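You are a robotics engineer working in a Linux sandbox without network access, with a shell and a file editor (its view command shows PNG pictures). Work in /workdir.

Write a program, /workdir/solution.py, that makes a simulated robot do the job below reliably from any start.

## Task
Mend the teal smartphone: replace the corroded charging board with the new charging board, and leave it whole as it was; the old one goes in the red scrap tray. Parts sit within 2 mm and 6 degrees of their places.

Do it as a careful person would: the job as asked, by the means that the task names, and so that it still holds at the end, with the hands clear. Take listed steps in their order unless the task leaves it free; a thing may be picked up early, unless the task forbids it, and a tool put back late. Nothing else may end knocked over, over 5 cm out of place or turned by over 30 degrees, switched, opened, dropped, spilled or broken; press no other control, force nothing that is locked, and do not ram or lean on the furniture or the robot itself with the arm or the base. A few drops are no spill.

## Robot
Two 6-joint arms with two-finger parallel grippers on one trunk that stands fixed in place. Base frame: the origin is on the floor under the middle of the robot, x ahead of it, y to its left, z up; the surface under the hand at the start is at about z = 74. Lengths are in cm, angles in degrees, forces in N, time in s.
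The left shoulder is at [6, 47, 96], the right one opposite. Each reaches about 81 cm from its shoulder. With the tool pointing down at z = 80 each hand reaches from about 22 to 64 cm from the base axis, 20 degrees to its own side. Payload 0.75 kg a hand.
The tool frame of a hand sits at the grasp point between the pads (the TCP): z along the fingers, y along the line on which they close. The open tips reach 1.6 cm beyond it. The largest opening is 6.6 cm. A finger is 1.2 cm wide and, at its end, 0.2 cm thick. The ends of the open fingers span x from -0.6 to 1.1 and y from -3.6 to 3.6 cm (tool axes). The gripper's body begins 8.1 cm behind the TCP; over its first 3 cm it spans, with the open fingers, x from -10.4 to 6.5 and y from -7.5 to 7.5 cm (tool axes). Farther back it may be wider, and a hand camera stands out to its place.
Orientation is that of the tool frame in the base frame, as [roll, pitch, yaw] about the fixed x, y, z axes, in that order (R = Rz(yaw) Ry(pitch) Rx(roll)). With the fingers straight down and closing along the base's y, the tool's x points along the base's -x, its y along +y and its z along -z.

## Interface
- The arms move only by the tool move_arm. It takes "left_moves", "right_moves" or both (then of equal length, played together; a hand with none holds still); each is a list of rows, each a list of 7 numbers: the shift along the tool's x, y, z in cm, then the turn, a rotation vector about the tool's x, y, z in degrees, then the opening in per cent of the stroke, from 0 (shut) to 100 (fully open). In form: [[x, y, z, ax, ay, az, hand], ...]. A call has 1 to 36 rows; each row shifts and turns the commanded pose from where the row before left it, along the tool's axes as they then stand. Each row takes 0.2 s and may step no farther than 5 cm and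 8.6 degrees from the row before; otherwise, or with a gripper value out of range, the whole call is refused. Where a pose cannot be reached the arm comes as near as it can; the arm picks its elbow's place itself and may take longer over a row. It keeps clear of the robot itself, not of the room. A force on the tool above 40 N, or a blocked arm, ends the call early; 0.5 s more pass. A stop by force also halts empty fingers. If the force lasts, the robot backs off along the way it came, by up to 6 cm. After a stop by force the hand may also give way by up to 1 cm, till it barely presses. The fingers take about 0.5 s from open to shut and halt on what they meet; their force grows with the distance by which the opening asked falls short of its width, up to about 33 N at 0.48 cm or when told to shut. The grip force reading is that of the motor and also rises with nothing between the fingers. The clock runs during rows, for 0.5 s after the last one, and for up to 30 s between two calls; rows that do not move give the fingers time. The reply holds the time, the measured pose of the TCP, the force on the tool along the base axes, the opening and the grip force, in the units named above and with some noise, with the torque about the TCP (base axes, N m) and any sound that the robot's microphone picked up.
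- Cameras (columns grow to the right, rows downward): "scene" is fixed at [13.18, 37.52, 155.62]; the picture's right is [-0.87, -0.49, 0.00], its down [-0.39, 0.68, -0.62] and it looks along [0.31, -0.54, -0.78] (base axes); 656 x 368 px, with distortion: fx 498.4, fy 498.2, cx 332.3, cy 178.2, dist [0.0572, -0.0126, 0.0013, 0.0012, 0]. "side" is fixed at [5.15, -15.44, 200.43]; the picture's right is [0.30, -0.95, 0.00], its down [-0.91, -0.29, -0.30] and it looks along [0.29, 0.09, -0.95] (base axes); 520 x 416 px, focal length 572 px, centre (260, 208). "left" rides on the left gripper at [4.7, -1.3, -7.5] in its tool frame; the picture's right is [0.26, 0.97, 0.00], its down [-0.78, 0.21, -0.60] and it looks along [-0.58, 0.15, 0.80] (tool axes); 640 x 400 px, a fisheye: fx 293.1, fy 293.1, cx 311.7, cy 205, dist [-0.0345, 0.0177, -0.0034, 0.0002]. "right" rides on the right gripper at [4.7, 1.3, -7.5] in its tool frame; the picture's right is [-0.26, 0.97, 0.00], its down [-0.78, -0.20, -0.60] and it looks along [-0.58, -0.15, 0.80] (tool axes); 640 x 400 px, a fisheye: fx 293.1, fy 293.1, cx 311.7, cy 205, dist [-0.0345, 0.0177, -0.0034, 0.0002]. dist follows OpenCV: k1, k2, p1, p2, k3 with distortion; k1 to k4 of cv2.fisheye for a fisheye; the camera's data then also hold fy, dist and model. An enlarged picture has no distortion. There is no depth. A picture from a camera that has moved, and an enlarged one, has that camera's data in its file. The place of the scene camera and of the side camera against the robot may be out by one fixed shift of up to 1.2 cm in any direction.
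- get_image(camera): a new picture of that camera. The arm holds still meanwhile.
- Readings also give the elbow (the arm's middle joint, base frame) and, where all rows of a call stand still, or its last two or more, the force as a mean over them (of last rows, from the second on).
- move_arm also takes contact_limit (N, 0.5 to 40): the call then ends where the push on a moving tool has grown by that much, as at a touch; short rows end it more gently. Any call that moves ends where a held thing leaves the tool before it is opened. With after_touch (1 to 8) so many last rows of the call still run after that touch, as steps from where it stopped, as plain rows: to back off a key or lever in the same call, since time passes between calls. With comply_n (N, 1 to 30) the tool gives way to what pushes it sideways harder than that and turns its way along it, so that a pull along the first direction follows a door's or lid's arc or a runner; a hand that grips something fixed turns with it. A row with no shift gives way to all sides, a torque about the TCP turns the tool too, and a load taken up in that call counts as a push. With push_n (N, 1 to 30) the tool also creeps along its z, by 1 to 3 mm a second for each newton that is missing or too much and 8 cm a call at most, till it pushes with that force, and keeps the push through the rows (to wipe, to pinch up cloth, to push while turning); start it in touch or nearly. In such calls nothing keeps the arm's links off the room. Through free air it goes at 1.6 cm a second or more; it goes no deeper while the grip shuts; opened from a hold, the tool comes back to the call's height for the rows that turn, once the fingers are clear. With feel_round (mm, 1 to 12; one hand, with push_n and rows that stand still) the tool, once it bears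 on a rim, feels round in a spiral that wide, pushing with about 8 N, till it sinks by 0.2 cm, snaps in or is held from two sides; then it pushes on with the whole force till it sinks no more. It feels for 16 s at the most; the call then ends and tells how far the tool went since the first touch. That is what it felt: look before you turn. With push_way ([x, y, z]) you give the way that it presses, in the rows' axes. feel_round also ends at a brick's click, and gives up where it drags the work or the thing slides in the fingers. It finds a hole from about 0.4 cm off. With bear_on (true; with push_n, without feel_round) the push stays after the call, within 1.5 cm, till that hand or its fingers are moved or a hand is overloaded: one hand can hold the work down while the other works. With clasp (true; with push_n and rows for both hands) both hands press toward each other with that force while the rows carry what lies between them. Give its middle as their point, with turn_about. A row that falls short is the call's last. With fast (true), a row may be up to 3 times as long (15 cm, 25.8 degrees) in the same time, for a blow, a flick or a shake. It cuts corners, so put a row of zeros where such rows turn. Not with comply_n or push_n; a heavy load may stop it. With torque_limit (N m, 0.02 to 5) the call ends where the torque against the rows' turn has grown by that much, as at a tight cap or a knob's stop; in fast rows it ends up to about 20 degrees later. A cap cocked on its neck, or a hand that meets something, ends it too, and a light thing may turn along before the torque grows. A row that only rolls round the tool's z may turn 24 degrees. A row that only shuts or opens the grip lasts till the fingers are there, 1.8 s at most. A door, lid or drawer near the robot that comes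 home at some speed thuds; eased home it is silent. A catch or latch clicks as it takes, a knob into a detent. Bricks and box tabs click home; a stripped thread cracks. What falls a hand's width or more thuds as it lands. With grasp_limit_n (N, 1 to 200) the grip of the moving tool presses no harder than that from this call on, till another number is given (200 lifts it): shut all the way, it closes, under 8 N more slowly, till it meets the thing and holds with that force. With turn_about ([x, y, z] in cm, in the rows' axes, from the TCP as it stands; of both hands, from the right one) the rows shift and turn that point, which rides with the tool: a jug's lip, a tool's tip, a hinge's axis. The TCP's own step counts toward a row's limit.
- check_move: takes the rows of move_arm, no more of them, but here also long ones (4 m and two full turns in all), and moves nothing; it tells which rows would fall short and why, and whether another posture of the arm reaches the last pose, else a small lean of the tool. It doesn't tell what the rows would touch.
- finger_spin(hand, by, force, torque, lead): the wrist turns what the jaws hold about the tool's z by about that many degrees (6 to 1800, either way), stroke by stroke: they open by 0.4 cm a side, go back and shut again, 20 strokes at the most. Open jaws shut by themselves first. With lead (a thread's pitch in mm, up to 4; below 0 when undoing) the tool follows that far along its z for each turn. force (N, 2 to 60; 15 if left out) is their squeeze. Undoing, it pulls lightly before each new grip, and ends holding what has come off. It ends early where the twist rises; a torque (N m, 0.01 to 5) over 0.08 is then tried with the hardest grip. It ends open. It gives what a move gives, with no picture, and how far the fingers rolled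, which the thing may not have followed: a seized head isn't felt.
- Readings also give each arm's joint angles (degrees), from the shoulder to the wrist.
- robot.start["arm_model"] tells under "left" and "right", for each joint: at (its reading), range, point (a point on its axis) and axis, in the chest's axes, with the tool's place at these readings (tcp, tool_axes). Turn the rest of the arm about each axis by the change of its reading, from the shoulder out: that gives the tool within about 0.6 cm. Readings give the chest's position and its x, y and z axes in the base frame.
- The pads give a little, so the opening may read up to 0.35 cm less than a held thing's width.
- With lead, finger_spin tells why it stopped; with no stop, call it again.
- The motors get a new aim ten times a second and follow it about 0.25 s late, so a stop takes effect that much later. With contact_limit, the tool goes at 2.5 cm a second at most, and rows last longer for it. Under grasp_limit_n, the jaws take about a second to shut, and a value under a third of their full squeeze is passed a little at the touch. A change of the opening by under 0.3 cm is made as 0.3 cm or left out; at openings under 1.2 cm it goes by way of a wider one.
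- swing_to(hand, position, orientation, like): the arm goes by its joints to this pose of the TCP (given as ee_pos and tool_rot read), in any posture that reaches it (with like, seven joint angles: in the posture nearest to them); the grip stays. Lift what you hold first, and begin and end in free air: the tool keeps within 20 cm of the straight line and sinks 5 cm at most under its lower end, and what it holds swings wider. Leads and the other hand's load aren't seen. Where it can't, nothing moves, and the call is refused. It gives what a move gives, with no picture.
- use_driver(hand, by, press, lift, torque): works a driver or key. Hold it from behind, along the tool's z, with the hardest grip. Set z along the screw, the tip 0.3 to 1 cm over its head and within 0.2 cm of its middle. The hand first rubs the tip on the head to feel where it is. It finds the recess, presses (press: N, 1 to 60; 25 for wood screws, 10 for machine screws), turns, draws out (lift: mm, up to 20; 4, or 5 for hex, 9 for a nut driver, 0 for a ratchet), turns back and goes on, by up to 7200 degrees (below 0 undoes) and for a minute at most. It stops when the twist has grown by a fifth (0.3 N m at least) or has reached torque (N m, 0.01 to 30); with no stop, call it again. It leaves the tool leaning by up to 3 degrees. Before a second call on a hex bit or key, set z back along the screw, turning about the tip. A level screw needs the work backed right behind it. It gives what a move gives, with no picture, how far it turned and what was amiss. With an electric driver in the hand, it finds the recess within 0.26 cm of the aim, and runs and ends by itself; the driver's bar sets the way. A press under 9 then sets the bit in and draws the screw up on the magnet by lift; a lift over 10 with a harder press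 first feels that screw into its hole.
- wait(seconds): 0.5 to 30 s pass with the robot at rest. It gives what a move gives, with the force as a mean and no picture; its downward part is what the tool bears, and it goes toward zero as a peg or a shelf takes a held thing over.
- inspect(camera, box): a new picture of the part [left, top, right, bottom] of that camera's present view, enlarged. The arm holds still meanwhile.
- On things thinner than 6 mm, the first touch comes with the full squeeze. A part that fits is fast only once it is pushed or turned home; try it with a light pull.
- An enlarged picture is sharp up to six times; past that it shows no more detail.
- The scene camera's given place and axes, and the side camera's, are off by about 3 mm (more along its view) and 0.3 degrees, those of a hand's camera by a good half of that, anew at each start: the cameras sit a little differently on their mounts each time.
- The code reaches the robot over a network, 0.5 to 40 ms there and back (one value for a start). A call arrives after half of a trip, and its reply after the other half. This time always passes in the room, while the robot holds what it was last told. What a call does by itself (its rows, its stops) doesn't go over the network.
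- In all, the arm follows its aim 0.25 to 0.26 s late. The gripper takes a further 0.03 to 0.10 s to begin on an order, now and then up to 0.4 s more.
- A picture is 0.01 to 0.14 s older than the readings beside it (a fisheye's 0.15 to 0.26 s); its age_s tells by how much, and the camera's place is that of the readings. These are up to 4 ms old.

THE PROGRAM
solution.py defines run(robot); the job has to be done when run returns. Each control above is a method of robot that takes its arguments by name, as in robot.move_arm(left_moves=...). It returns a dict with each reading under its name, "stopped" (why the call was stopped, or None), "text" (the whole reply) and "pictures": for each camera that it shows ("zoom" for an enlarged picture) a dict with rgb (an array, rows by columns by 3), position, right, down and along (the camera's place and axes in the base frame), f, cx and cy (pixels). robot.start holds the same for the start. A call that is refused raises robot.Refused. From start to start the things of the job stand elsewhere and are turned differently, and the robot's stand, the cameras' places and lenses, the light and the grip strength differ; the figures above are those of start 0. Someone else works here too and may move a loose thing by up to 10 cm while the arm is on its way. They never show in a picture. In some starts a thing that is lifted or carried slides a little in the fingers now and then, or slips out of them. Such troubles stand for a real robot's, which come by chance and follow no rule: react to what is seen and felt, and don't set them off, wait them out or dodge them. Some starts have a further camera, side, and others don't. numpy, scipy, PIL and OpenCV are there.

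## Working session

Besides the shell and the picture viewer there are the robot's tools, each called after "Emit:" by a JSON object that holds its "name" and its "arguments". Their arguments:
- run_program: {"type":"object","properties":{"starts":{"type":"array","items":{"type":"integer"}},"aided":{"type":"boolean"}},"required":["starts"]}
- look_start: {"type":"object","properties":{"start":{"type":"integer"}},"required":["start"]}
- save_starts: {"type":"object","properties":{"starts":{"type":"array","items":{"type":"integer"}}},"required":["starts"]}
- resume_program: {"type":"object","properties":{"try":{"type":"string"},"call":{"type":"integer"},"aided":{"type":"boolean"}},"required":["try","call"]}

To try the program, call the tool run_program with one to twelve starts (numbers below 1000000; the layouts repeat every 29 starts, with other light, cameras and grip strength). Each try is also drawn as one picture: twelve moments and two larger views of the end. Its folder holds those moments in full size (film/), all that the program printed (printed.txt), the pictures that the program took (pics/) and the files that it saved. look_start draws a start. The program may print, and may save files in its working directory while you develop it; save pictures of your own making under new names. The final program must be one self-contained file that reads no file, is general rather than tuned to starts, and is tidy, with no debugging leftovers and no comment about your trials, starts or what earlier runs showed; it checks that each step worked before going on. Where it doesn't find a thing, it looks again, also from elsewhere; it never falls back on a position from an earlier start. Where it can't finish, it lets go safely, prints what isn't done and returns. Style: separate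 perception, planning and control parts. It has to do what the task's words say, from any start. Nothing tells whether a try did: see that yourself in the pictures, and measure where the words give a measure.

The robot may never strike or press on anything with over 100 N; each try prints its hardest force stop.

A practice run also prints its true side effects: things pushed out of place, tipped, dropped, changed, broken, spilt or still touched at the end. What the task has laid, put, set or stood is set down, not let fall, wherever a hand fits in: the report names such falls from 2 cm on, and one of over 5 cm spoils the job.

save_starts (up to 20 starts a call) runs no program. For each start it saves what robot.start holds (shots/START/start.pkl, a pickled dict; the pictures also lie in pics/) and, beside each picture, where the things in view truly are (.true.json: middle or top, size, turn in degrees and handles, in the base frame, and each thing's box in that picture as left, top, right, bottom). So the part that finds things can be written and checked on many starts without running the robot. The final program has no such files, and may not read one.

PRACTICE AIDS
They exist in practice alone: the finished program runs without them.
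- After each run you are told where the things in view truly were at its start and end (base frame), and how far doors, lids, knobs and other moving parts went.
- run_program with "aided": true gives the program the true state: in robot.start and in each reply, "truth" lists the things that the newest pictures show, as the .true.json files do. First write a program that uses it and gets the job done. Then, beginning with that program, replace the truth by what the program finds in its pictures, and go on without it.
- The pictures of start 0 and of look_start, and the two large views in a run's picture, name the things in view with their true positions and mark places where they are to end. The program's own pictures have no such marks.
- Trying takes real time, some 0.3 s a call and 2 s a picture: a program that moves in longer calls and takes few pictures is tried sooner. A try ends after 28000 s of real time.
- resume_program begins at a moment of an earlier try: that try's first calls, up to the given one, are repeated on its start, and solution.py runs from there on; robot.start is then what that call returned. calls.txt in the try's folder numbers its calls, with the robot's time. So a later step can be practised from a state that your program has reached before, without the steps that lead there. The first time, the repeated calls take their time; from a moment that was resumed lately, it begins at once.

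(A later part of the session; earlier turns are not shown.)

```bash
cd /workdir && cat src/k_handling.py tools/dev.py tools/mk.sh tools/lg.sh tools/sub.py
```

```text
class Handling:
    """Looking for things, and taking, setting down, seating and pressing one part."""

    def __init__(self, robot):
        self.robot, self.bench, self.space = robot, Bench(), FreeSpace()
        self.arms, self.hands, self.active = [Arm(robot, side) for side in ("right", "left")], [], None

    # ---- getting about

    def cruise(self, part=None):
        """The height of the finger tips at which they, and a part in them, pass over everything."""
        top = max(apply(thing.pose, thing.corners())[:, 2].max() for thing in self.bench.known() if thing is not part)
        if part and part.hand:
            return top + 0.9 + part.hand.tip[2, 3] - apply(part.pose, part.corners())[:, 2].min()
        return top + 1.5

    def retire(self, hand):
        """Take a hand up and to its own side, out of the other's way."""
        if hand.tip[2, 3] < 8:
            hand.rise(8 - hand.tip[2, 3], pace=2.0)
        hand.arm.stand_aside()

    def use(self, hand):
        if self.active not in (None, hand):
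            self.retire(self.active)
        self.active = hand
        if not hand.anchored:
            self.orient(hand)

    # ---- looking

    def orient(self, hand):
        """Find the holder with a hand's camera for the first time."""
        bench = self.bench
        hand.arm.opening = 100.0
        for point, height in (((-5, 0), 14), ((-8, 0), 18), ((-3, 0), 10)):
            hand.travel(vantage(hand, point, height), height)
            hand.calibrate()
            view = hand.look()
            body = Body([solid for thing in [bench.holder, *bench.phone()] for solid in thing.body.solids])
            for place in likely_places(view, body, 0.0, np.zeros(2), 8, count=2, yaws=range(-12, 13, 4)):
                hand.correct(place)
                view.pose = hand.camera
                if bench.anchor(hand, view, 1.2):
                    hand.anchored = True
                    return view
                hand.correct(inverse(place))
                view.pose = hand.camera
        raise Trouble(f"the {hand.side} hand's camera does not find the holder")

    def search(self, thing, near):
        """Look for a thing from one place after another."""
        bench, thing.lost = self.bench, True
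        lifts = [0.0] if thing is bench.tray else [BENCH - thing.body.low[2]] + [-0.6] * (thing is bench.new)
        load = bench.held_by(self.active)
        stops = [near[:2] + offset for offset in itertools.product((0, -8, 8), (0, 10, -10))]
        stops += [point for point in np.array(list(itertools.product((-18, -8, 3), (12, 0, -12))))
                  if np.abs(point - near[:2]).max() > 12]
        best = 0.35, None
        for point in stops:
            hand = self.active
            if load:
                tip = vantage(hand, point, self.cruise(load), hand.tip[:3, :3])
            else:
                hand = min(self.hands, key=lambda other: np.linalg.norm(vantage(other, point, 8)[:2, 3] - point)
                           + 4 * (other is not self.active))
                self.use(hand)
                hand.arm.opening, tip = 100.0, vantage(hand, point, 8)
            hand.travel(tip, min(tip[2, 3], 6))
            best = max(best, bench.identify(hand, hand.look(), thing, lifts, point, 14), key=lambda entry: entry[0])
            log("search", thing.name, *best)  # DEV
            if best[0] > 0.55:
                break
        if best[1] is None:
            raise Trouble(f"the {thing.name} is not to be seen")
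        thing.place, thing.seated, thing.lost = best[1], False, False

    def phone_view(self, hand):
        """A picture of the part of the phone round the fingers, by which the hand's pose is corrected."""
        middle = np.clip(hand.tip[:3, 3], [-4, -1, 0.5], [2, 1, 0.5])
        view = hand.look([middle + (x, y, 0) for x in (-4.2, 4.2) for y in (-4.6, 4.6)])
        if not self.bench.anchor(hand, view, 0.3 if hand.tip[2, 3] < 2.5 else 0.7):
            raise Trouble("the holder is not to be seen")
        return view

    def watch(self, hand, part, reach):
        """Look at a part under the fingers; it may be off by reach."""
        bench = self.bench
        if part.over_holder:
            view = self.phone_view(hand)
            if not (part.seated and part.presses):
                bench.measure(hand, view, part, 0.4 * reach, 5 * reach, 0.1 * reach, 1.5 * reach)
            return
        view = hand.look(apply(part.place, part.corners(reach + 0.2)))
        found = bench.measure(hand, view, part, reach, 10 * reach, 0.3 * reach, 1.5 * reach)
        log("resembles", part.name, bench.resembles(hand, view, part))  # DEV
        if not found or reach > 0.5 and bench.resembles(hand, view, part) < 0.25:
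            part.lost = True
            raise Trouble(f"the {part.name} is not where it was")

    def spot_is_clear(self, hand, part, place):
        """Look, from beside it, whether the bench is still bare where a held part is to go."""
        outline = footprint(part, place, 0.2)
        tip = place @ inverse(part.in_hand)
        tip[2, 3] = self.cruise(part)
        hand.travel(sidelong(hand, part, tip, outline), tip[2, 3])
        points, marked = marks_on_bench(hand.look(), sum(self.bench.surroundings(hand), []), outline.mean(0), 9)
        inside = Delaunay(outline).find_simplex(points[:, :2]) >= 0
        log("spot check", part.name, int(inside.sum()), int((marked & inside).sum()), int(marked.sum()))  # DEV
        if (marked & inside).sum() < 3:
            return True
        self.space.block(points[marked])
        return False

    # ---- handling one part

    def pick(self, hand, part, lean):
        self.use(hand)
        part.lean, hold = lean, part.hold(lean)
        play = part.play if part.over_holder else min(1.4, STROKE - part.width)
        hand.arm.opening = min(100.0, 100 * (part.width + play) / STROKE)
        clear = part.body.high[2] - part.grip[2] + 0.4
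        hand.travel(raised(part.place @ hold, clear + 2.2), self.cruise())
        self.watch(hand, part, 1.0)
        hand.go(raised(part.place @ hold, clear + 0.2), pace=1.0)
        for _ in range(2):
            self.approach(hand, part, clear, 0.15)
            if np.abs(self.grip_error(hand, part)[:2]).max() < 0.13:
                break
        if part.over_holder:
            self.reach_in(hand, part)
        else:
            self.stand_by(hand, part)
        hand.grip(0, part.squeeze)
        log("grip", lean, self.grip_error(hand, part), hand)  # DEV
        if not self.grips(hand, part):
            self.adjust_grip(hand, part)
            raise Trouble(f"the fingers did not close on the {part.name}")
        taken = step_of(inverse(part.place @ hold) @ hand.tip) * [1, 0, 1, 0, 1, 0]
        part.hand, part.in_hand, part.seated = hand, inverse(hold @ nudge(taken)), False
        start = hand.tip
        for height, pace in ((0.45, 0.15), (1.0, 0.2), (2.0, 0.35), (3.0, 0.5), (4.0, 0.5)):
            hand.go(raised(start, height), pace, learn=0.0)
            log("lift", height, hand.tip[:3, 3] - start[:3, 3])  # DEV
            if hand.tip[2, 3] - start[2, 3] > 0.6:
                return self.check_grip(part)
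        raise Trouble(f"the {part.name} does not come loose")

    def grips(self, hand, part):
        return abs(hand.arm.gap - (part.width - 0.1)) < 0.2

    def check_grip(self, part):
        if not self.grips(part.hand, part):
            raise Trouble(f"the {part.name} slipped out of the fingers")

    def adjust_grip(self, hand, part):
        """After a grip that closed on something else, aim a little higher; after one that missed, a little lower."""
        if part.seated:
            part.grip[2] += 0.05 * np.sign(hand.arm.gap - part.width)
        hand.grip(part.width + part.play)

    def grip_error(self, hand, part):
        """How far the finger tips are from their place on a part: along them, across them and downward."""
        level = inverse(part.hold(0))
        return (level @ inverse(part.place) @ hand.tip - level @ part.hold(part.lean))[:3, 3]

    def approach(self, hand, part, height, upright):
        points = [(0, sign * part.width / 2, 0) for sign in (-1, 1)]
        hand.settle(raised(part.place @ part.hold(part.lean), height), points, 0.12, upright, tries=3)
        self.watch(hand, part, 0.3)
        log("pick", part.name, height, self.grip_error(hand, part), hand)  # DEV

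    def reach_in(self, hand, part):
        """Bring the open fingers to a part in the phone, by sight."""
        for _ in range(4):
            self.approach(hand, part, 0.0, 0.06)
            if (np.abs(self.grip_error(hand, part)) < [0.2, 0.2, 0.08]).all():
                return

    def stand_by(self, hand, part):
        """Stand the open fingers down on either side of a part, which tells just how low it lies."""
        for attempt in range(4):
            if attempt:
                hand.rise(0.4, pace=0.2)
            hand.settle(raised(part.place @ part.hold(part.lean), part.sole - part.grip[2] + 0.3), [(0, 0, 0)], 0.15, 0.2, 2)
            hand.touch()
            sole = apply(part.place, [*part.grip[:2], part.sole])
            rise = hand.lowest - sole[2]
            log("touch", rise, hand)  # DEV
            if rise > 0.7:
                break
            hand.ease()
            sight = sole - hand.camera[:3, 3]
            part.move(pose(sight * rise / sight[2]))
            self.bench.measure(hand, hand.look(apply(part.place, part.corners(0.5))), part, 0.3, 3, 0.01, 0.5)
            log("eased", hand.lowest - sole[2] - rise, self.grip_error(hand, part), hand)  # DEV
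            if (np.abs(self.grip_error(hand, part)[:2]) < np.array([0.25, 0.45]) + 0.05 * attempt).all():
                return
        part.lost = True
        raise Trouble(f"the fingers do not come down beside the {part.name}")

    def let_go(self, hand, part, opening):
        part.place, part.hand = part.pose, None
        hand.grip(opening)

    def tip_for(self, part, place, tilt=0.0):
        """The pose of the finger tips that puts a held part at a pose, or stands it there on its edge by a tilt."""
        tip = place @ inverse(part.in_hand) @ pose(rotation=turn([0, -tilt, 0]))
        level, tilted = (apply(where, part.corners())[:, 2].min() for where in (place, tip @ part.in_hand))
        return raised(tip, level - tilted)

    def set_down(self, part, place, tilt=0.0):
        """Set a held part down at a pose; False if it meets something above that."""
        hand, tip = part.hand, self.tip_for(part, place, tilt)
        hand.travel(raised(tip, 1.2), self.cruise(part))
        self.check_grip(part)
        hand.step(raised(tip, 0.25), learn=0.0)
        hand.touch()
        rise = hand.tip[2, 3] - tip[2, 3]
        log("set", part.name, rise, hand)  # DEV
        if rise > 0.4:
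            hand.rise(1.5, pace=0.4)
            return False
        hand.correct(pose([0, 0, rise]))
        hand.ease()
        self.let_go(hand, part, part.width + 1.2)
        part.place = pose((part.middle - apply(place, part.body.middle)) * [1, 1, 0]) @ place
        hand.rise(0.8, pace=0.3)
        hand.rise(2.4, rest=2)
        self.watch(hand, part, 0.7)
        log("lies", part.name, part.middle, yaw_of(part.place), tilt_of(part.place))  # DEV
        return True

    def seat_errors(self, part):
        """How far the lower corners of a part are from where they sit in the phone."""
        return apply(inverse(self.bench.frame.place) @ part.pose, part.base()) - part.base()

    def seat(self, part):
        """Line a held part up just above its seat, and let it go."""
        bench, hand = self.bench, part.hand
        hand.travel(raised(bench.frame.place @ inverse(part.in_hand), part.hover + 1.2), self.cruise(part))
        for attempt in range(14):
            self.check_grip(part)
            view = self.phone_view(hand)
            if not any(bench.measure(hand, view, part, reach, 10 * reach, 0.1 * reach, 3 * reach)
                       for reach in ((0.4, 1.0) if attempt == 0 else (0.2, 0.5, 1.0))):
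                raise Trouble(f"the {part.name} is not to be seen in the fingers")
            errors = self.seat_errors(part)
            off, above = np.linalg.norm(errors[:, :2], axis=1).max(), errors[:, 2].mean() - part.hover
            log("seat", part.name, errors.mean(0), off, step_of(inverse(part.hold(part.lean)) @ inverse(part.in_hand)))  # DEV
            if off < 0.06 + 0.004 * attempt and above < 0.12:
                break
            height = part.hover + (0.4 if attempt == 0 else 0.0)
            hand.settle(raised(bench.frame.place, height) @ inverse(part.in_hand), apply(part.in_hand, part.base()),
                        0.15 if attempt == 0 else 0.05, 0.1, tries=2 if attempt == 0 else 5)
        else:
            raise Trouble(f"the {part.name} cannot be lined up with its seat")
        self.let_go(hand, part, part.width + part.play)
        hand.rise(0.6, pace=0.2)

    def is_seated(self, hand, part):
        """Draw the hand back and look how a part lies in the phone."""
        bench = self.bench
        hand.arm.opening = 100.0
        hand.rise(2.0, rest=2)
        part.place, part.seated = bench.frame.place.copy(), False
        view = self.phone_view(hand)
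        found = any(bench.measure(hand, view, part, reach, 12 * reach, 0.3 * reach, 6 * reach) for reach in (0.4, 1.2))
        errors = self.seat_errors(part)
        log("check", part.name, found, errors.mean(0), np.linalg.norm(errors[:, :2], axis=1).max(), errors[:, 2].max())  # DEV
        truth()  # DEV
        part.lost = not found
        part.seated = found and np.linalg.norm(errors[:, :2], axis=1).max() < 0.2
        return part.seated

    def press(self, hand, part, point):
        """Push a part home with the shut finger tips; True if it snaps."""
        top = self.bench.frame.place @ pose(point)
        lean = easiest_lean(hand, lambda lean: [top @ pose(rotation=attitude(0, lean))])[0]
        slant = np.sin(np.radians(lean))
        spot = top @ pose([0.3 * np.sign(slant), 0, 0.5 * abs(slant)], attitude(0, lean))
        hand.arm.opening, snaps = 0.0, hand.arm.snaps
        hand.travel(raised(spot, 1.5), self.cruise())
        hand.grip(0)
        self.phone_view(hand)
        hand.settle(raised(spot, 0.5), [(0, 0, 0)], 0.1, 0.15)
        hand.touch()
        log("press", lean, hand.tip[:3, 3] - spot[:3, 3], hand)  # DEV
        if hand.arm.snaps == snaps:
            hand.bear(32)
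        log("pressed", hand.tip[:3, 3] - spot[:3, 3])  # DEV
        hand.rise(0.8, pace=0.3)
        return hand.arm.snaps > snaps
import pickle,json,os,time,traceback
np.set_printoptions(precision=2,suppress=True,linewidth=220)
DEV={'n':0,'pic':0,'fits':[],'calls':[],'truth':{},'origin':None}
def P(*a):
    with open('out.txt','a') as f: print(*a,file=f)
def log(*a):
    out=[]
    for x in a:
        if isinstance(x,Hand):
            T=x.tip;x=f"| {x.side[0]} tip {T[:3,3]} F {x.arm.force.round(0)} gap {x.arm.gap} off {(x.arm.chain.solve(x.arm.aim,x.arm.joints)-x.arm.joints)[1:3].round(1)}"
        elif isinstance(x,np.ndarray) and x.shape==(4,4): x=f"{x[:3,3]} yaw {yaw_of(x):.1f}"
        elif isinstance(x,float): x=round(x,2)
        out.append(x)
    P(DEV['n'],*out)
class Spy:
    def __init__(s,robot): s.r=robot; s.start=robot.start; s.Refused=robot.Refused
    def __getattr__(s,n):
        def f(**k):
            r=getattr(s.r,n)(**k); DEV['n']+=1; DEV['pic']+=len(r.get('pictures') or {})>0
            DEV['calls'].append((n,k,{a:b for a,b in r.items() if a!='pictures'}))
            for t in r.get('truth',[]): DEV['truth'][t['name']]=(DEV['n'],t)
            x=[l for l in r['text'].split('\n') if l.startswith(('heard','stopped','felt'))]
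            if x or r.get('stopped'): P(DEV['n'],'  !!',x,r.get('stopped'))
            return r
        return f
def _names(L):
    g={id(v):k for k,v in globals().items() if isinstance(v,Body)};g.update({id(FINGERS[k]):k for k in(-1,1)})
    return [(g.get(id(b),'?'),p.copy()) for b,p in L]
_fit=fit
def fit(view,movers,others,vague,pivot,spread,reach=0.3,twist=0.0):
    t=time.process_time();r=_fit(view,movers,others,vague,pivot,spread,reach,twist)
    m=_names(movers);d=step_of(inverse(pivot)@r.motion@pivot)
    DEV['fits'].append(dict(call=DEV['n'],pose=view.pose.copy(),movers=m,others=_names(others),vague=_names(vague),pivot=pivot.copy(),spread=spread,reach=reach,twist=twist,motion=r.motion,support=r.support,count=r.count))
    if reach<0.75 and r.support<0.62 and DEV['n']>4: P(DEV['n'],f'    fit#{len(DEV["fits"])-1}',m[0][0],f'r{reach:.1f} {r.support:.2f}/{r.count}',d[:3],d[3:].round(1),f'{time.process_time()-t:.1f}s')
    return r
_follow=Arm.follow
def follow(self,path,rest=0,learn=0.5,**o):
    q,off=self.joints.copy(),self.offset.copy();_follow(self,path,rest,learn,**o)
    DEV.setdefault('moves',[]).append(dict(n=DEV['n'],side=self.side,q=q,path=np.array(path),got=self.joints.copy(),off=off,aim=self.chain.solve(self.aim,self.joints),rest=rest,learn=learn,F=self.force,z=self.tool[2,3],hr=np.linalg.norm((apply(self.tool,self.chain.wrist)-self.chain.shoulder)[:2])))
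Arm.follow=follow
class Pk(pickle.Pickler):
    def persistent_id(s,o):
        if isinstance(o,Spy): return 'ROBOT'
        if isinstance(o,Body): return _names([(o,np.eye(4))])[0][0]
        if isinstance(o,type) and o.__name__ in('Repair','Bench','Hand','Arm','Chain','View','Thing','Part','FreeSpace'): return o.__name__
class Upk(pickle.Unpickler):
    def persistent_load(s,k): return s.robot if k=='ROBOT' else globals()[k]
SHORT={'white battery':'battery','square loudspeaker':'spk','charging coil':'coil','amber link cable':'cable','connector guard':'guard','corroded charging board':'old','teal back cover':'cover','new charging board':'new','smartphone frame':'frame','red scrap tray':'tray'}
SEEN={}
def truth():
    o=[]
    for n,(c,t) in DEV['truth'].items():
        if n in SHORT and c>=DEV['n']-1:
            if DEV['origin'] is None and n=='smartphone frame': DEV['origin']=np.array([*t['centre'][:2],75.4])
            if DEV['origin'] is not None: 
                x=f"{SHORT[n]} {','.join('%g'%v for v in (np.array(t['centre'])-DEV['origin']).round(1)+0)} y{t['yaw']+90:.0f} t{t['tilt']} z{t['foot_top_z'][0]-75.4:.1f}"
                if SEEN.get(n)!=x: o.append(x)
                SEEN[n]=x
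    if o: P('   T',' | '.join(o))
def run(robot):
    cfg=json.load(open('/workdir/dev.json'));robot=Spy(robot);first=0
    if cfg.get('resume') and robot.start['time_s']>1:
        u=Upk(open('/workdir/runs/'+cfg['resume'],'rb'));u.robot=robot;job,first,DEV['n'],DEV['origin']=u.load()
        fresh=Bench()
        for a,b in zip(job.bench.things,fresh.things):
            for k,v in b.__dict__.items():
                if k not in('place','hand','in_hand','seated','lost','lean') or k not in a.__dict__: a.__dict__[k]=v
        for k,v in Repair(robot).__dict__.items(): job.__dict__.setdefault(k,v)
        for h in job.hands:
            if not hasattr(h.arm,"snaps"): h.arm.snaps=0;h.arm.offset=h.arm.offset+[0,0.6,0,0,0,0]
    else: job=Repair(robot)
    t0=time.time()
    try:
        for i,(name,step,args) in enumerate(job.steps()):
            if i<first: continue
            if i>=cfg.get('stop',99): break
            Pk(open(f's{i}.pkl','wb')).dump((job,i,DEV['n'],DEV['origin']))
            P('=====',i,name,'call',DEV['n'],f'real {time.time()-t0:.0f} cpu {time.process_time():.0f}')
            job.attempt(step,*args) if hasattr(job,'attempt') else step(*args)
            truth()
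        Pk(open(f's{i}.pkl' if i>=cfg.get('stop',99) else 'end.pkl','wb')).dump((job,i,DEV['n'],DEV['origin']))
        P('END call',DEV['n'],f'real {time.time()-t0:.0f}')
        if hasattr(job,'finish') and 'stop' not in cfg: job.finish()
    except Exception as e:
        P('FAILED',traceback.format_exc()[-900:]);print('FAILED',repr(e));truth()
        if hasattr(job,'finish') and 'stop' not in cfg: job.finish()
    finally:
        pickle.dump(DEV,open('dev.pkl','wb'))
#!/bin/bash
cat src/[a-y]_*.py tools/dev.py $1 > solution.py
#!/bin/bash
# lg.sh RUN FROMSTEP [TOSTEP] : log of the steps
awk -v a="$2" -v b="${3:-99}" '/^=====/{on=($2>=a && $2<=b)} on' /workdir/runs/$1/out.txt | grep -v "^ *File\|~~~\|^    [a-z]\|Traceback\|^$" | sed 's/  */ /g;s/\[ /[/g;s/ \]/]/g' | cut -c1-${W:-190}
def sub(f,a,b):
    s=open('/workdir/src/'+f).read(); assert s.count(a)==1,(f,s.count(a),a); open('/workdir/src/'+f,'w').write(s.replace(a,b))
def between(f,a,b,new):
    s=open('/workdir/src/'+f).read(); i=s.index(a); j=s.index(b,i+1) if b else len(s); open('/workdir/src/'+f,'w').write(s[:i]+new+s[j:])
```

```bash
cd /workdir && cat tools/pv.py /tmp/q.py | head -60; grep -h -A1 " check " runs/028_start{7,11,20}/out.txt | grep -v "spot check\|^--\|resembles\|set " | sed 's/  */ /g' | cut -c1-150 | grep -A1 "^[0-9]* check" | grep -v "^--" | head -70
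```

```text
"""pv.py RUN call[:fit] ... : pictures of calls, with the overlay of a fit"""
exec(open('/workdir/tools/dv.py').read())
def pics(d):
    D=pickle.load(open(d+'/dev.pkl','rb'));n0=D['n']-len(D['calls'])
    cs=[n0+i+1 for i,c in enumerate(D['calls']) if c[0] in('inspect','get_image')]
    fs=[f for f in sorted(glob.glob(d+'/pics/*.png'),key=lambda f:int(os.path.basename(f).split('_')[0])) if not os.path.basename(f).startswith('000_')]
    return D,dict(zip(cs,fs[len(fs)-len(cs):]))
def body(n): return FINGERS[n] if n in(-1,1) else globals()[n]
def replay(D,F,k):
    f=D['fits'][k];v=View(load(F[f['call']]));v.pose=f['pose'];L=lambda key:[(body(n),p) for n,p in f[key] if n!='?']
    return v,f,L('movers'),L('others'),L('vague')
def drawn(v,mv,ot,vg,M,gain=1.3):
    c=inverse(v.pose);sc=[(b,c@M@p) for b,p in mv]+[(b,c@p) for b,p in ot+vg]
    return overlay(v,sc,range(len(mv)),vague=list(range(len(mv)+len(ot),len(sc))),gain=gain)
if __name__=='__main__' and len(sys.argv)>2:
    d='/workdir/runs/'+sys.argv[1];D,F=pics(d);ims=[]
    for a in sys.argv[2:]:
        if a[0]=='f':
            v,f,mv,ot,vg=replay(D,F,int(a[1:]));im=drawn(v,mv,ot,vg,f['motion']);a+=' c%d'%f['call']
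        else: im=(255*(cv2.imread(F[int(a)])/255.)**(1/1.3)).astype(np.uint8)
        cv2.putText(im,a,(5,22),0,0.8,(0,255,255),2);ims.append(im)
    n=len(ims);w=600 if n<7 else 450;c=min(n,3) if n<7 else 4
    ims=[cv2.resize(i,(w,int(w*i.shape[0]/i.shape[1])),interpolation=cv2.INTER_AREA) for i in ims];h=max(i.shape[0] for i in ims)
    ims=[np.pad(i,((0,h-i.shape[0]),(0,0),(0,0))) for i in ims];ims+=[ims[0]*0]*(-n%c)
    cv2.imwrite('/workdir/view/a.png',np.concatenate([np.concatenate(ims[i:i+c],1) for i in range(0,len(ims),c)],0))
exec(open('/workdir/tools/pv.py').read().split("if __name__")[0])
D,F=pics('runs/028_start0')
for k in(152,158,159,165):
    v,f,mv,ot,vg=replay(D,F,k)
    print(k,mv[0][1][:3,3],f['reach'],f['support'],f['count'])
    for sp in([f['reach']]*2+[0.3,1,1,3],[f['reach']]*2+[0.5,3,3,3]):
        r=fit(v,mv,ot,vg,f['pivot'],sp,max(f['reach'],0.5),f['twist']);print('   ',r.support,step_of(inverse(f['pivot'])@r.motion@f['pivot']))
300 check new board True [-0.03 -0.02 0.03] 0.05 0.04
 T new -5,0,0.5 y0 t0 z0.3
339 check link cable True [ 0.06 -0.01 0. ] 0.08 0.0
 T cable -1,-0.8,0.7 y0 t0 z0.4
352 check link cable True [-0.02 -0. 0. ] 0.04 0.01
 T cable -1,-0.8,0.5 y0 t0 z0.3
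386 check battery True [-0. 0.01 0.03] 0.02 0.06
 T battery -0.9,0,0.6 y0 t0 z0.4
415 check loudspeaker True [-0.13 -0.02 -0. ] 0.13 0.0
 T spk -5.2,1.5,0.9 y0 t7 z0.4
445 check connector guard True [-0.06 -0.02 0. ] 0.07 0.0
 T guard -5,-0.6,1.1 y0 t0 z0.9
456 check connector guard True [-0.01 0. -0. ] 0.02 0.0
 T guard -5,-0.6,1 y0 t0 z0.8
484 check charging coil True [ 0.04 -0.01 0.01] 0.04 0.02
 T coil -0.8,0,0.8 y0 t0 z0.6
524 check back cover True [-0.05 0.02 0.1 ] 0.07 0.12
 T cover 0,0,1.1 y0 t0 z0.6
539 check back cover True [-0.02 0.01 -0.02] 0.02 0.01
 T cover 0,0,0.9 y0 t0 z0.5 | spk -5,1.5,0.8 y0 t0 z0.4
280 check new board True [ 0.08 -0.02 -0.01] 0.09 -0.0
 T new -5,0,0.5 y0 t0 z0.3
310 check link cable True [0.06 0.01 0. ] 0.07 0.0
 T cable -1,-0.8,0.7 y0 t0 z0.4
320 check link cable True [-0.05 -0. 0. ] 0.05 0.01
 T cable -1,-0.8,0.5 y0 t0 z0.3
358 check battery True [0.01 0.02 0.01] 0.04 0.05
 T battery -0.9,0,0.6 y0 t0 z0.4
388 check loudspeaker True [-0.01 0.03 0. ] 0.04 0.0
 T spk -5,1.6,0.8 y0 t0 z0.4
418 check connector guard True [ 0.05 -0.09 0. ] 0.1 0.0
 T guard -5,-0.6,1.1 y0 t0 z0.9
430 check connector guard True [ 0.03 -0.01 -0. ] 0.04 0.0
 T guard -5,-0.6,1 y0 t0 z0.8
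459 check charging coil True [0.07 0.06 0.03] 0.1 0.05
 T coil -0.8,0,0.8 y0 t0 z0.6
253 check new board True [0.09 0.01 0.01] 0.13 0.02
 T new -5.1,0,0.7 y-1 t12 z0.3
322 check link cable True [ 0.07 -0.01 0. ] 0.08 0.0
 T spk -15.4,9.9,-1 y7 t0 z-1.4 | cable -1,-0.8,0.7 y0 t0 z0.4
333 check link cable True [-0.03 0. 0. ] 0.04 0.01
 T new -5,0,0.5 y0 t0 z0.3 | cable -1,-0.8,0.5 y0 t0 z0.3
363 check battery True [-0.02 0.03 0. ] 0.04 0.02
 T battery -0.9,0,0.6 y0 t0 z0.4
394 check loudspeaker True [ 0.03 -0. 0. ] 0.04 0.0
 T spk -5,1.5,0.8 y1 t0 z0.4
423 check connector guard True [-0.02 -0.03 0. ] 0.04 0.0
 T guard -5,-0.6,1.1 y0 t0 z0.9
436 check connector guard True [-0.02 0.02 -0. ] 0.03 0.0
 T guard -5,-0.6,1 y0 t0 z0.8
469 check charging coil True [-0.04 0.02 0. ] 0.05 0.02
 T coil -0.8,0,0.8 y0 t0 z0.6
```

```bash
cd /workdir && grep -h "spot check" runs/028_start*/out.txt | awk '{print $NF, $(NF-1), $(NF-2), $1, $4}' | sort -n | tail -22 | tr '\n' ';'; grep -n "spot check" runs/028_start2/out.txt | tail -8; cat tools/dv.py | head -40
```

```text
154 0 3947 140 battery;283 101 3955 136 battery;384 0 4351 24 back;452 0 2989 49 charging;493 0 925 72 connector;790 0 4724 29 back;792 0 5169 25 back;822 0 2974 162 link;918 0 5022 26 back;1029 454 2957 148 link;1030 0 438 98 loudspeaker;1050 0 3142 49 charging;1073 0 925 76 connector;1151 0 925 76 connector;1201 0 2970 149 link;1293 0 515 95 loudspeaker;1624 0 2338 155 link;2439 0 3932 129 battery;2447 0 925 80 connector;2900 0 1522 50 charging;4826 0 665 106 loudspeaker;5553 0 665 105 loudspeaker;18:25 spot check back cover 5169 0 792
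30:50 spot check charging coil 1522 0 2900
42:76 spot check connector guard 925 0 1073
58:105 spot check loudspeaker 665 0 5553
70:134 spot check battery 3902 55 92
72:136 spot check battery 3955 101 283
import sys,glob,os,json,pickle
sys.path.insert(0,'/workdir/tools')
from util import load,last,mont
for f in sorted(glob.glob('/workdir/src/[a-y]_*.py')): exec(compile(open(f).read(),f,'exec'))
np.set_printoptions(precision=3,suppress=True,linewidth=200)
def overlay(view,scene,targets,vague=(),gain=1.0,scale=1.0):
    im=(255*(view.rgb[...,::-1]/255.)**(1/gain)).astype(np.uint8).copy()
    if scale!=1: im=cv2.resize(im,None,fx=scale,fy=scale,interpolation=cv2.INTER_CUBIC)
    e=Edges(view,scene,targets,np.eye(4),0.05,limit=4000,vague=vague)
    if e.count:
        pl,s=e.nearest(np.zeros(e.count),1.0)
        for p,a,b in zip(e.pixels,pl,s):
            cv2.circle(im,tuple(int(round(x)) for x in ((p+0.5)*scale-0.5)*16),16,(0,255,0) if abs(a)<1.5 and b>0.3 else (0,0,255),-1,cv2.LINE_AA,4)
    return im
def top(view,frame,z,xr,yr,s=60,grid=1.0,gain=1.0):
    xs=np.arange(xr[0],xr[1],1/s);ys=np.arange(yr[1],yr[0],-1/s)
    X,Y=np.meshgrid(xs,ys);P=np.stack([X,Y,np.full_like(X,z)],-1)
    u=view.project(apply(frame,P)).astype(np.float32)
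    im=cv2.remap(view.rgb,u[...,0],u[...,1],cv2.INTER_CUBIC)[...,::-1].copy()
    if gain!=1: im=(255*(im/255.)**(1/gain)).astype(np.uint8)
    if grid:
        o=im.copy()
        gx=np.arange(np.ceil(xr[0]/grid)*grid,xr[1],grid);gy=np.arange(np.ceil(yr[0]/grid)*grid,yr[1],grid)
        for x in gx: k=int(round((x-xr[0])*s)); cv2.line(o,(k,0),(k,im.shape[0]),(0,255,255),1)
        for y in gy: k=int(round((yr[1]-y)*s)); cv2.line(o,(0,k),(im.shape[1],k),(0,255,255),1)
        im=cv2.addWeighted(im,0.75,o,0.25,0)
        for x in gx: cv2.putText(im,f'{x:.3g}' if abs(x)>1e-6 else '0',(int(round((x-xr[0])*s))+1,10),0,0.38,(0,255,255))
        for y in gy: cv2.putText(im,f'{y:.3g}' if abs(y)>1e-6 else '0',(0,int(round((yr[1]-y)*s))-2),0,0.38,(0,255,255))
    return im
def mount0(side):
    s=1 if side=='right' else -1
    R=np.c_[[-0.2555*s,0.9668,0],[-0.776,-0.205*s,-0.5965],[-0.5765,-0.1525*s,0.8026]]
    return pose([4.7,1.3*s,-7.5],Rotation.from_matrix(R).as_matrix())
def fing(mount,gap): return [(FINGERS[s],inverse(mount)@pose([0,s*gap/2,0])) for s in(-1,1)]
def resample(body,like,spacing):
    out=[np.zeros((0,3))]
    for s,t in zip(body.solids,like.solids):
        for (a,b),(c,d) in zip(s.edges,t.edges):
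            n=max(1,int(np.linalg.norm(d-c)/spacing)); out.append(a+np.outer((np.arange(n)+0.5)/n,b-a))
    return np.concatenate(out)
```

```bash
cd /workdir && python3 tools/pv.py 028_start2 134 136 25 && grep -h "spot check" runs/028_start*/out.txt | awk '$(NF-1)>0'
```

```text
148 spot check link cable 2957 454 1029
134 spot check battery 3902 55 92
136 spot check battery 3955 101 283
```

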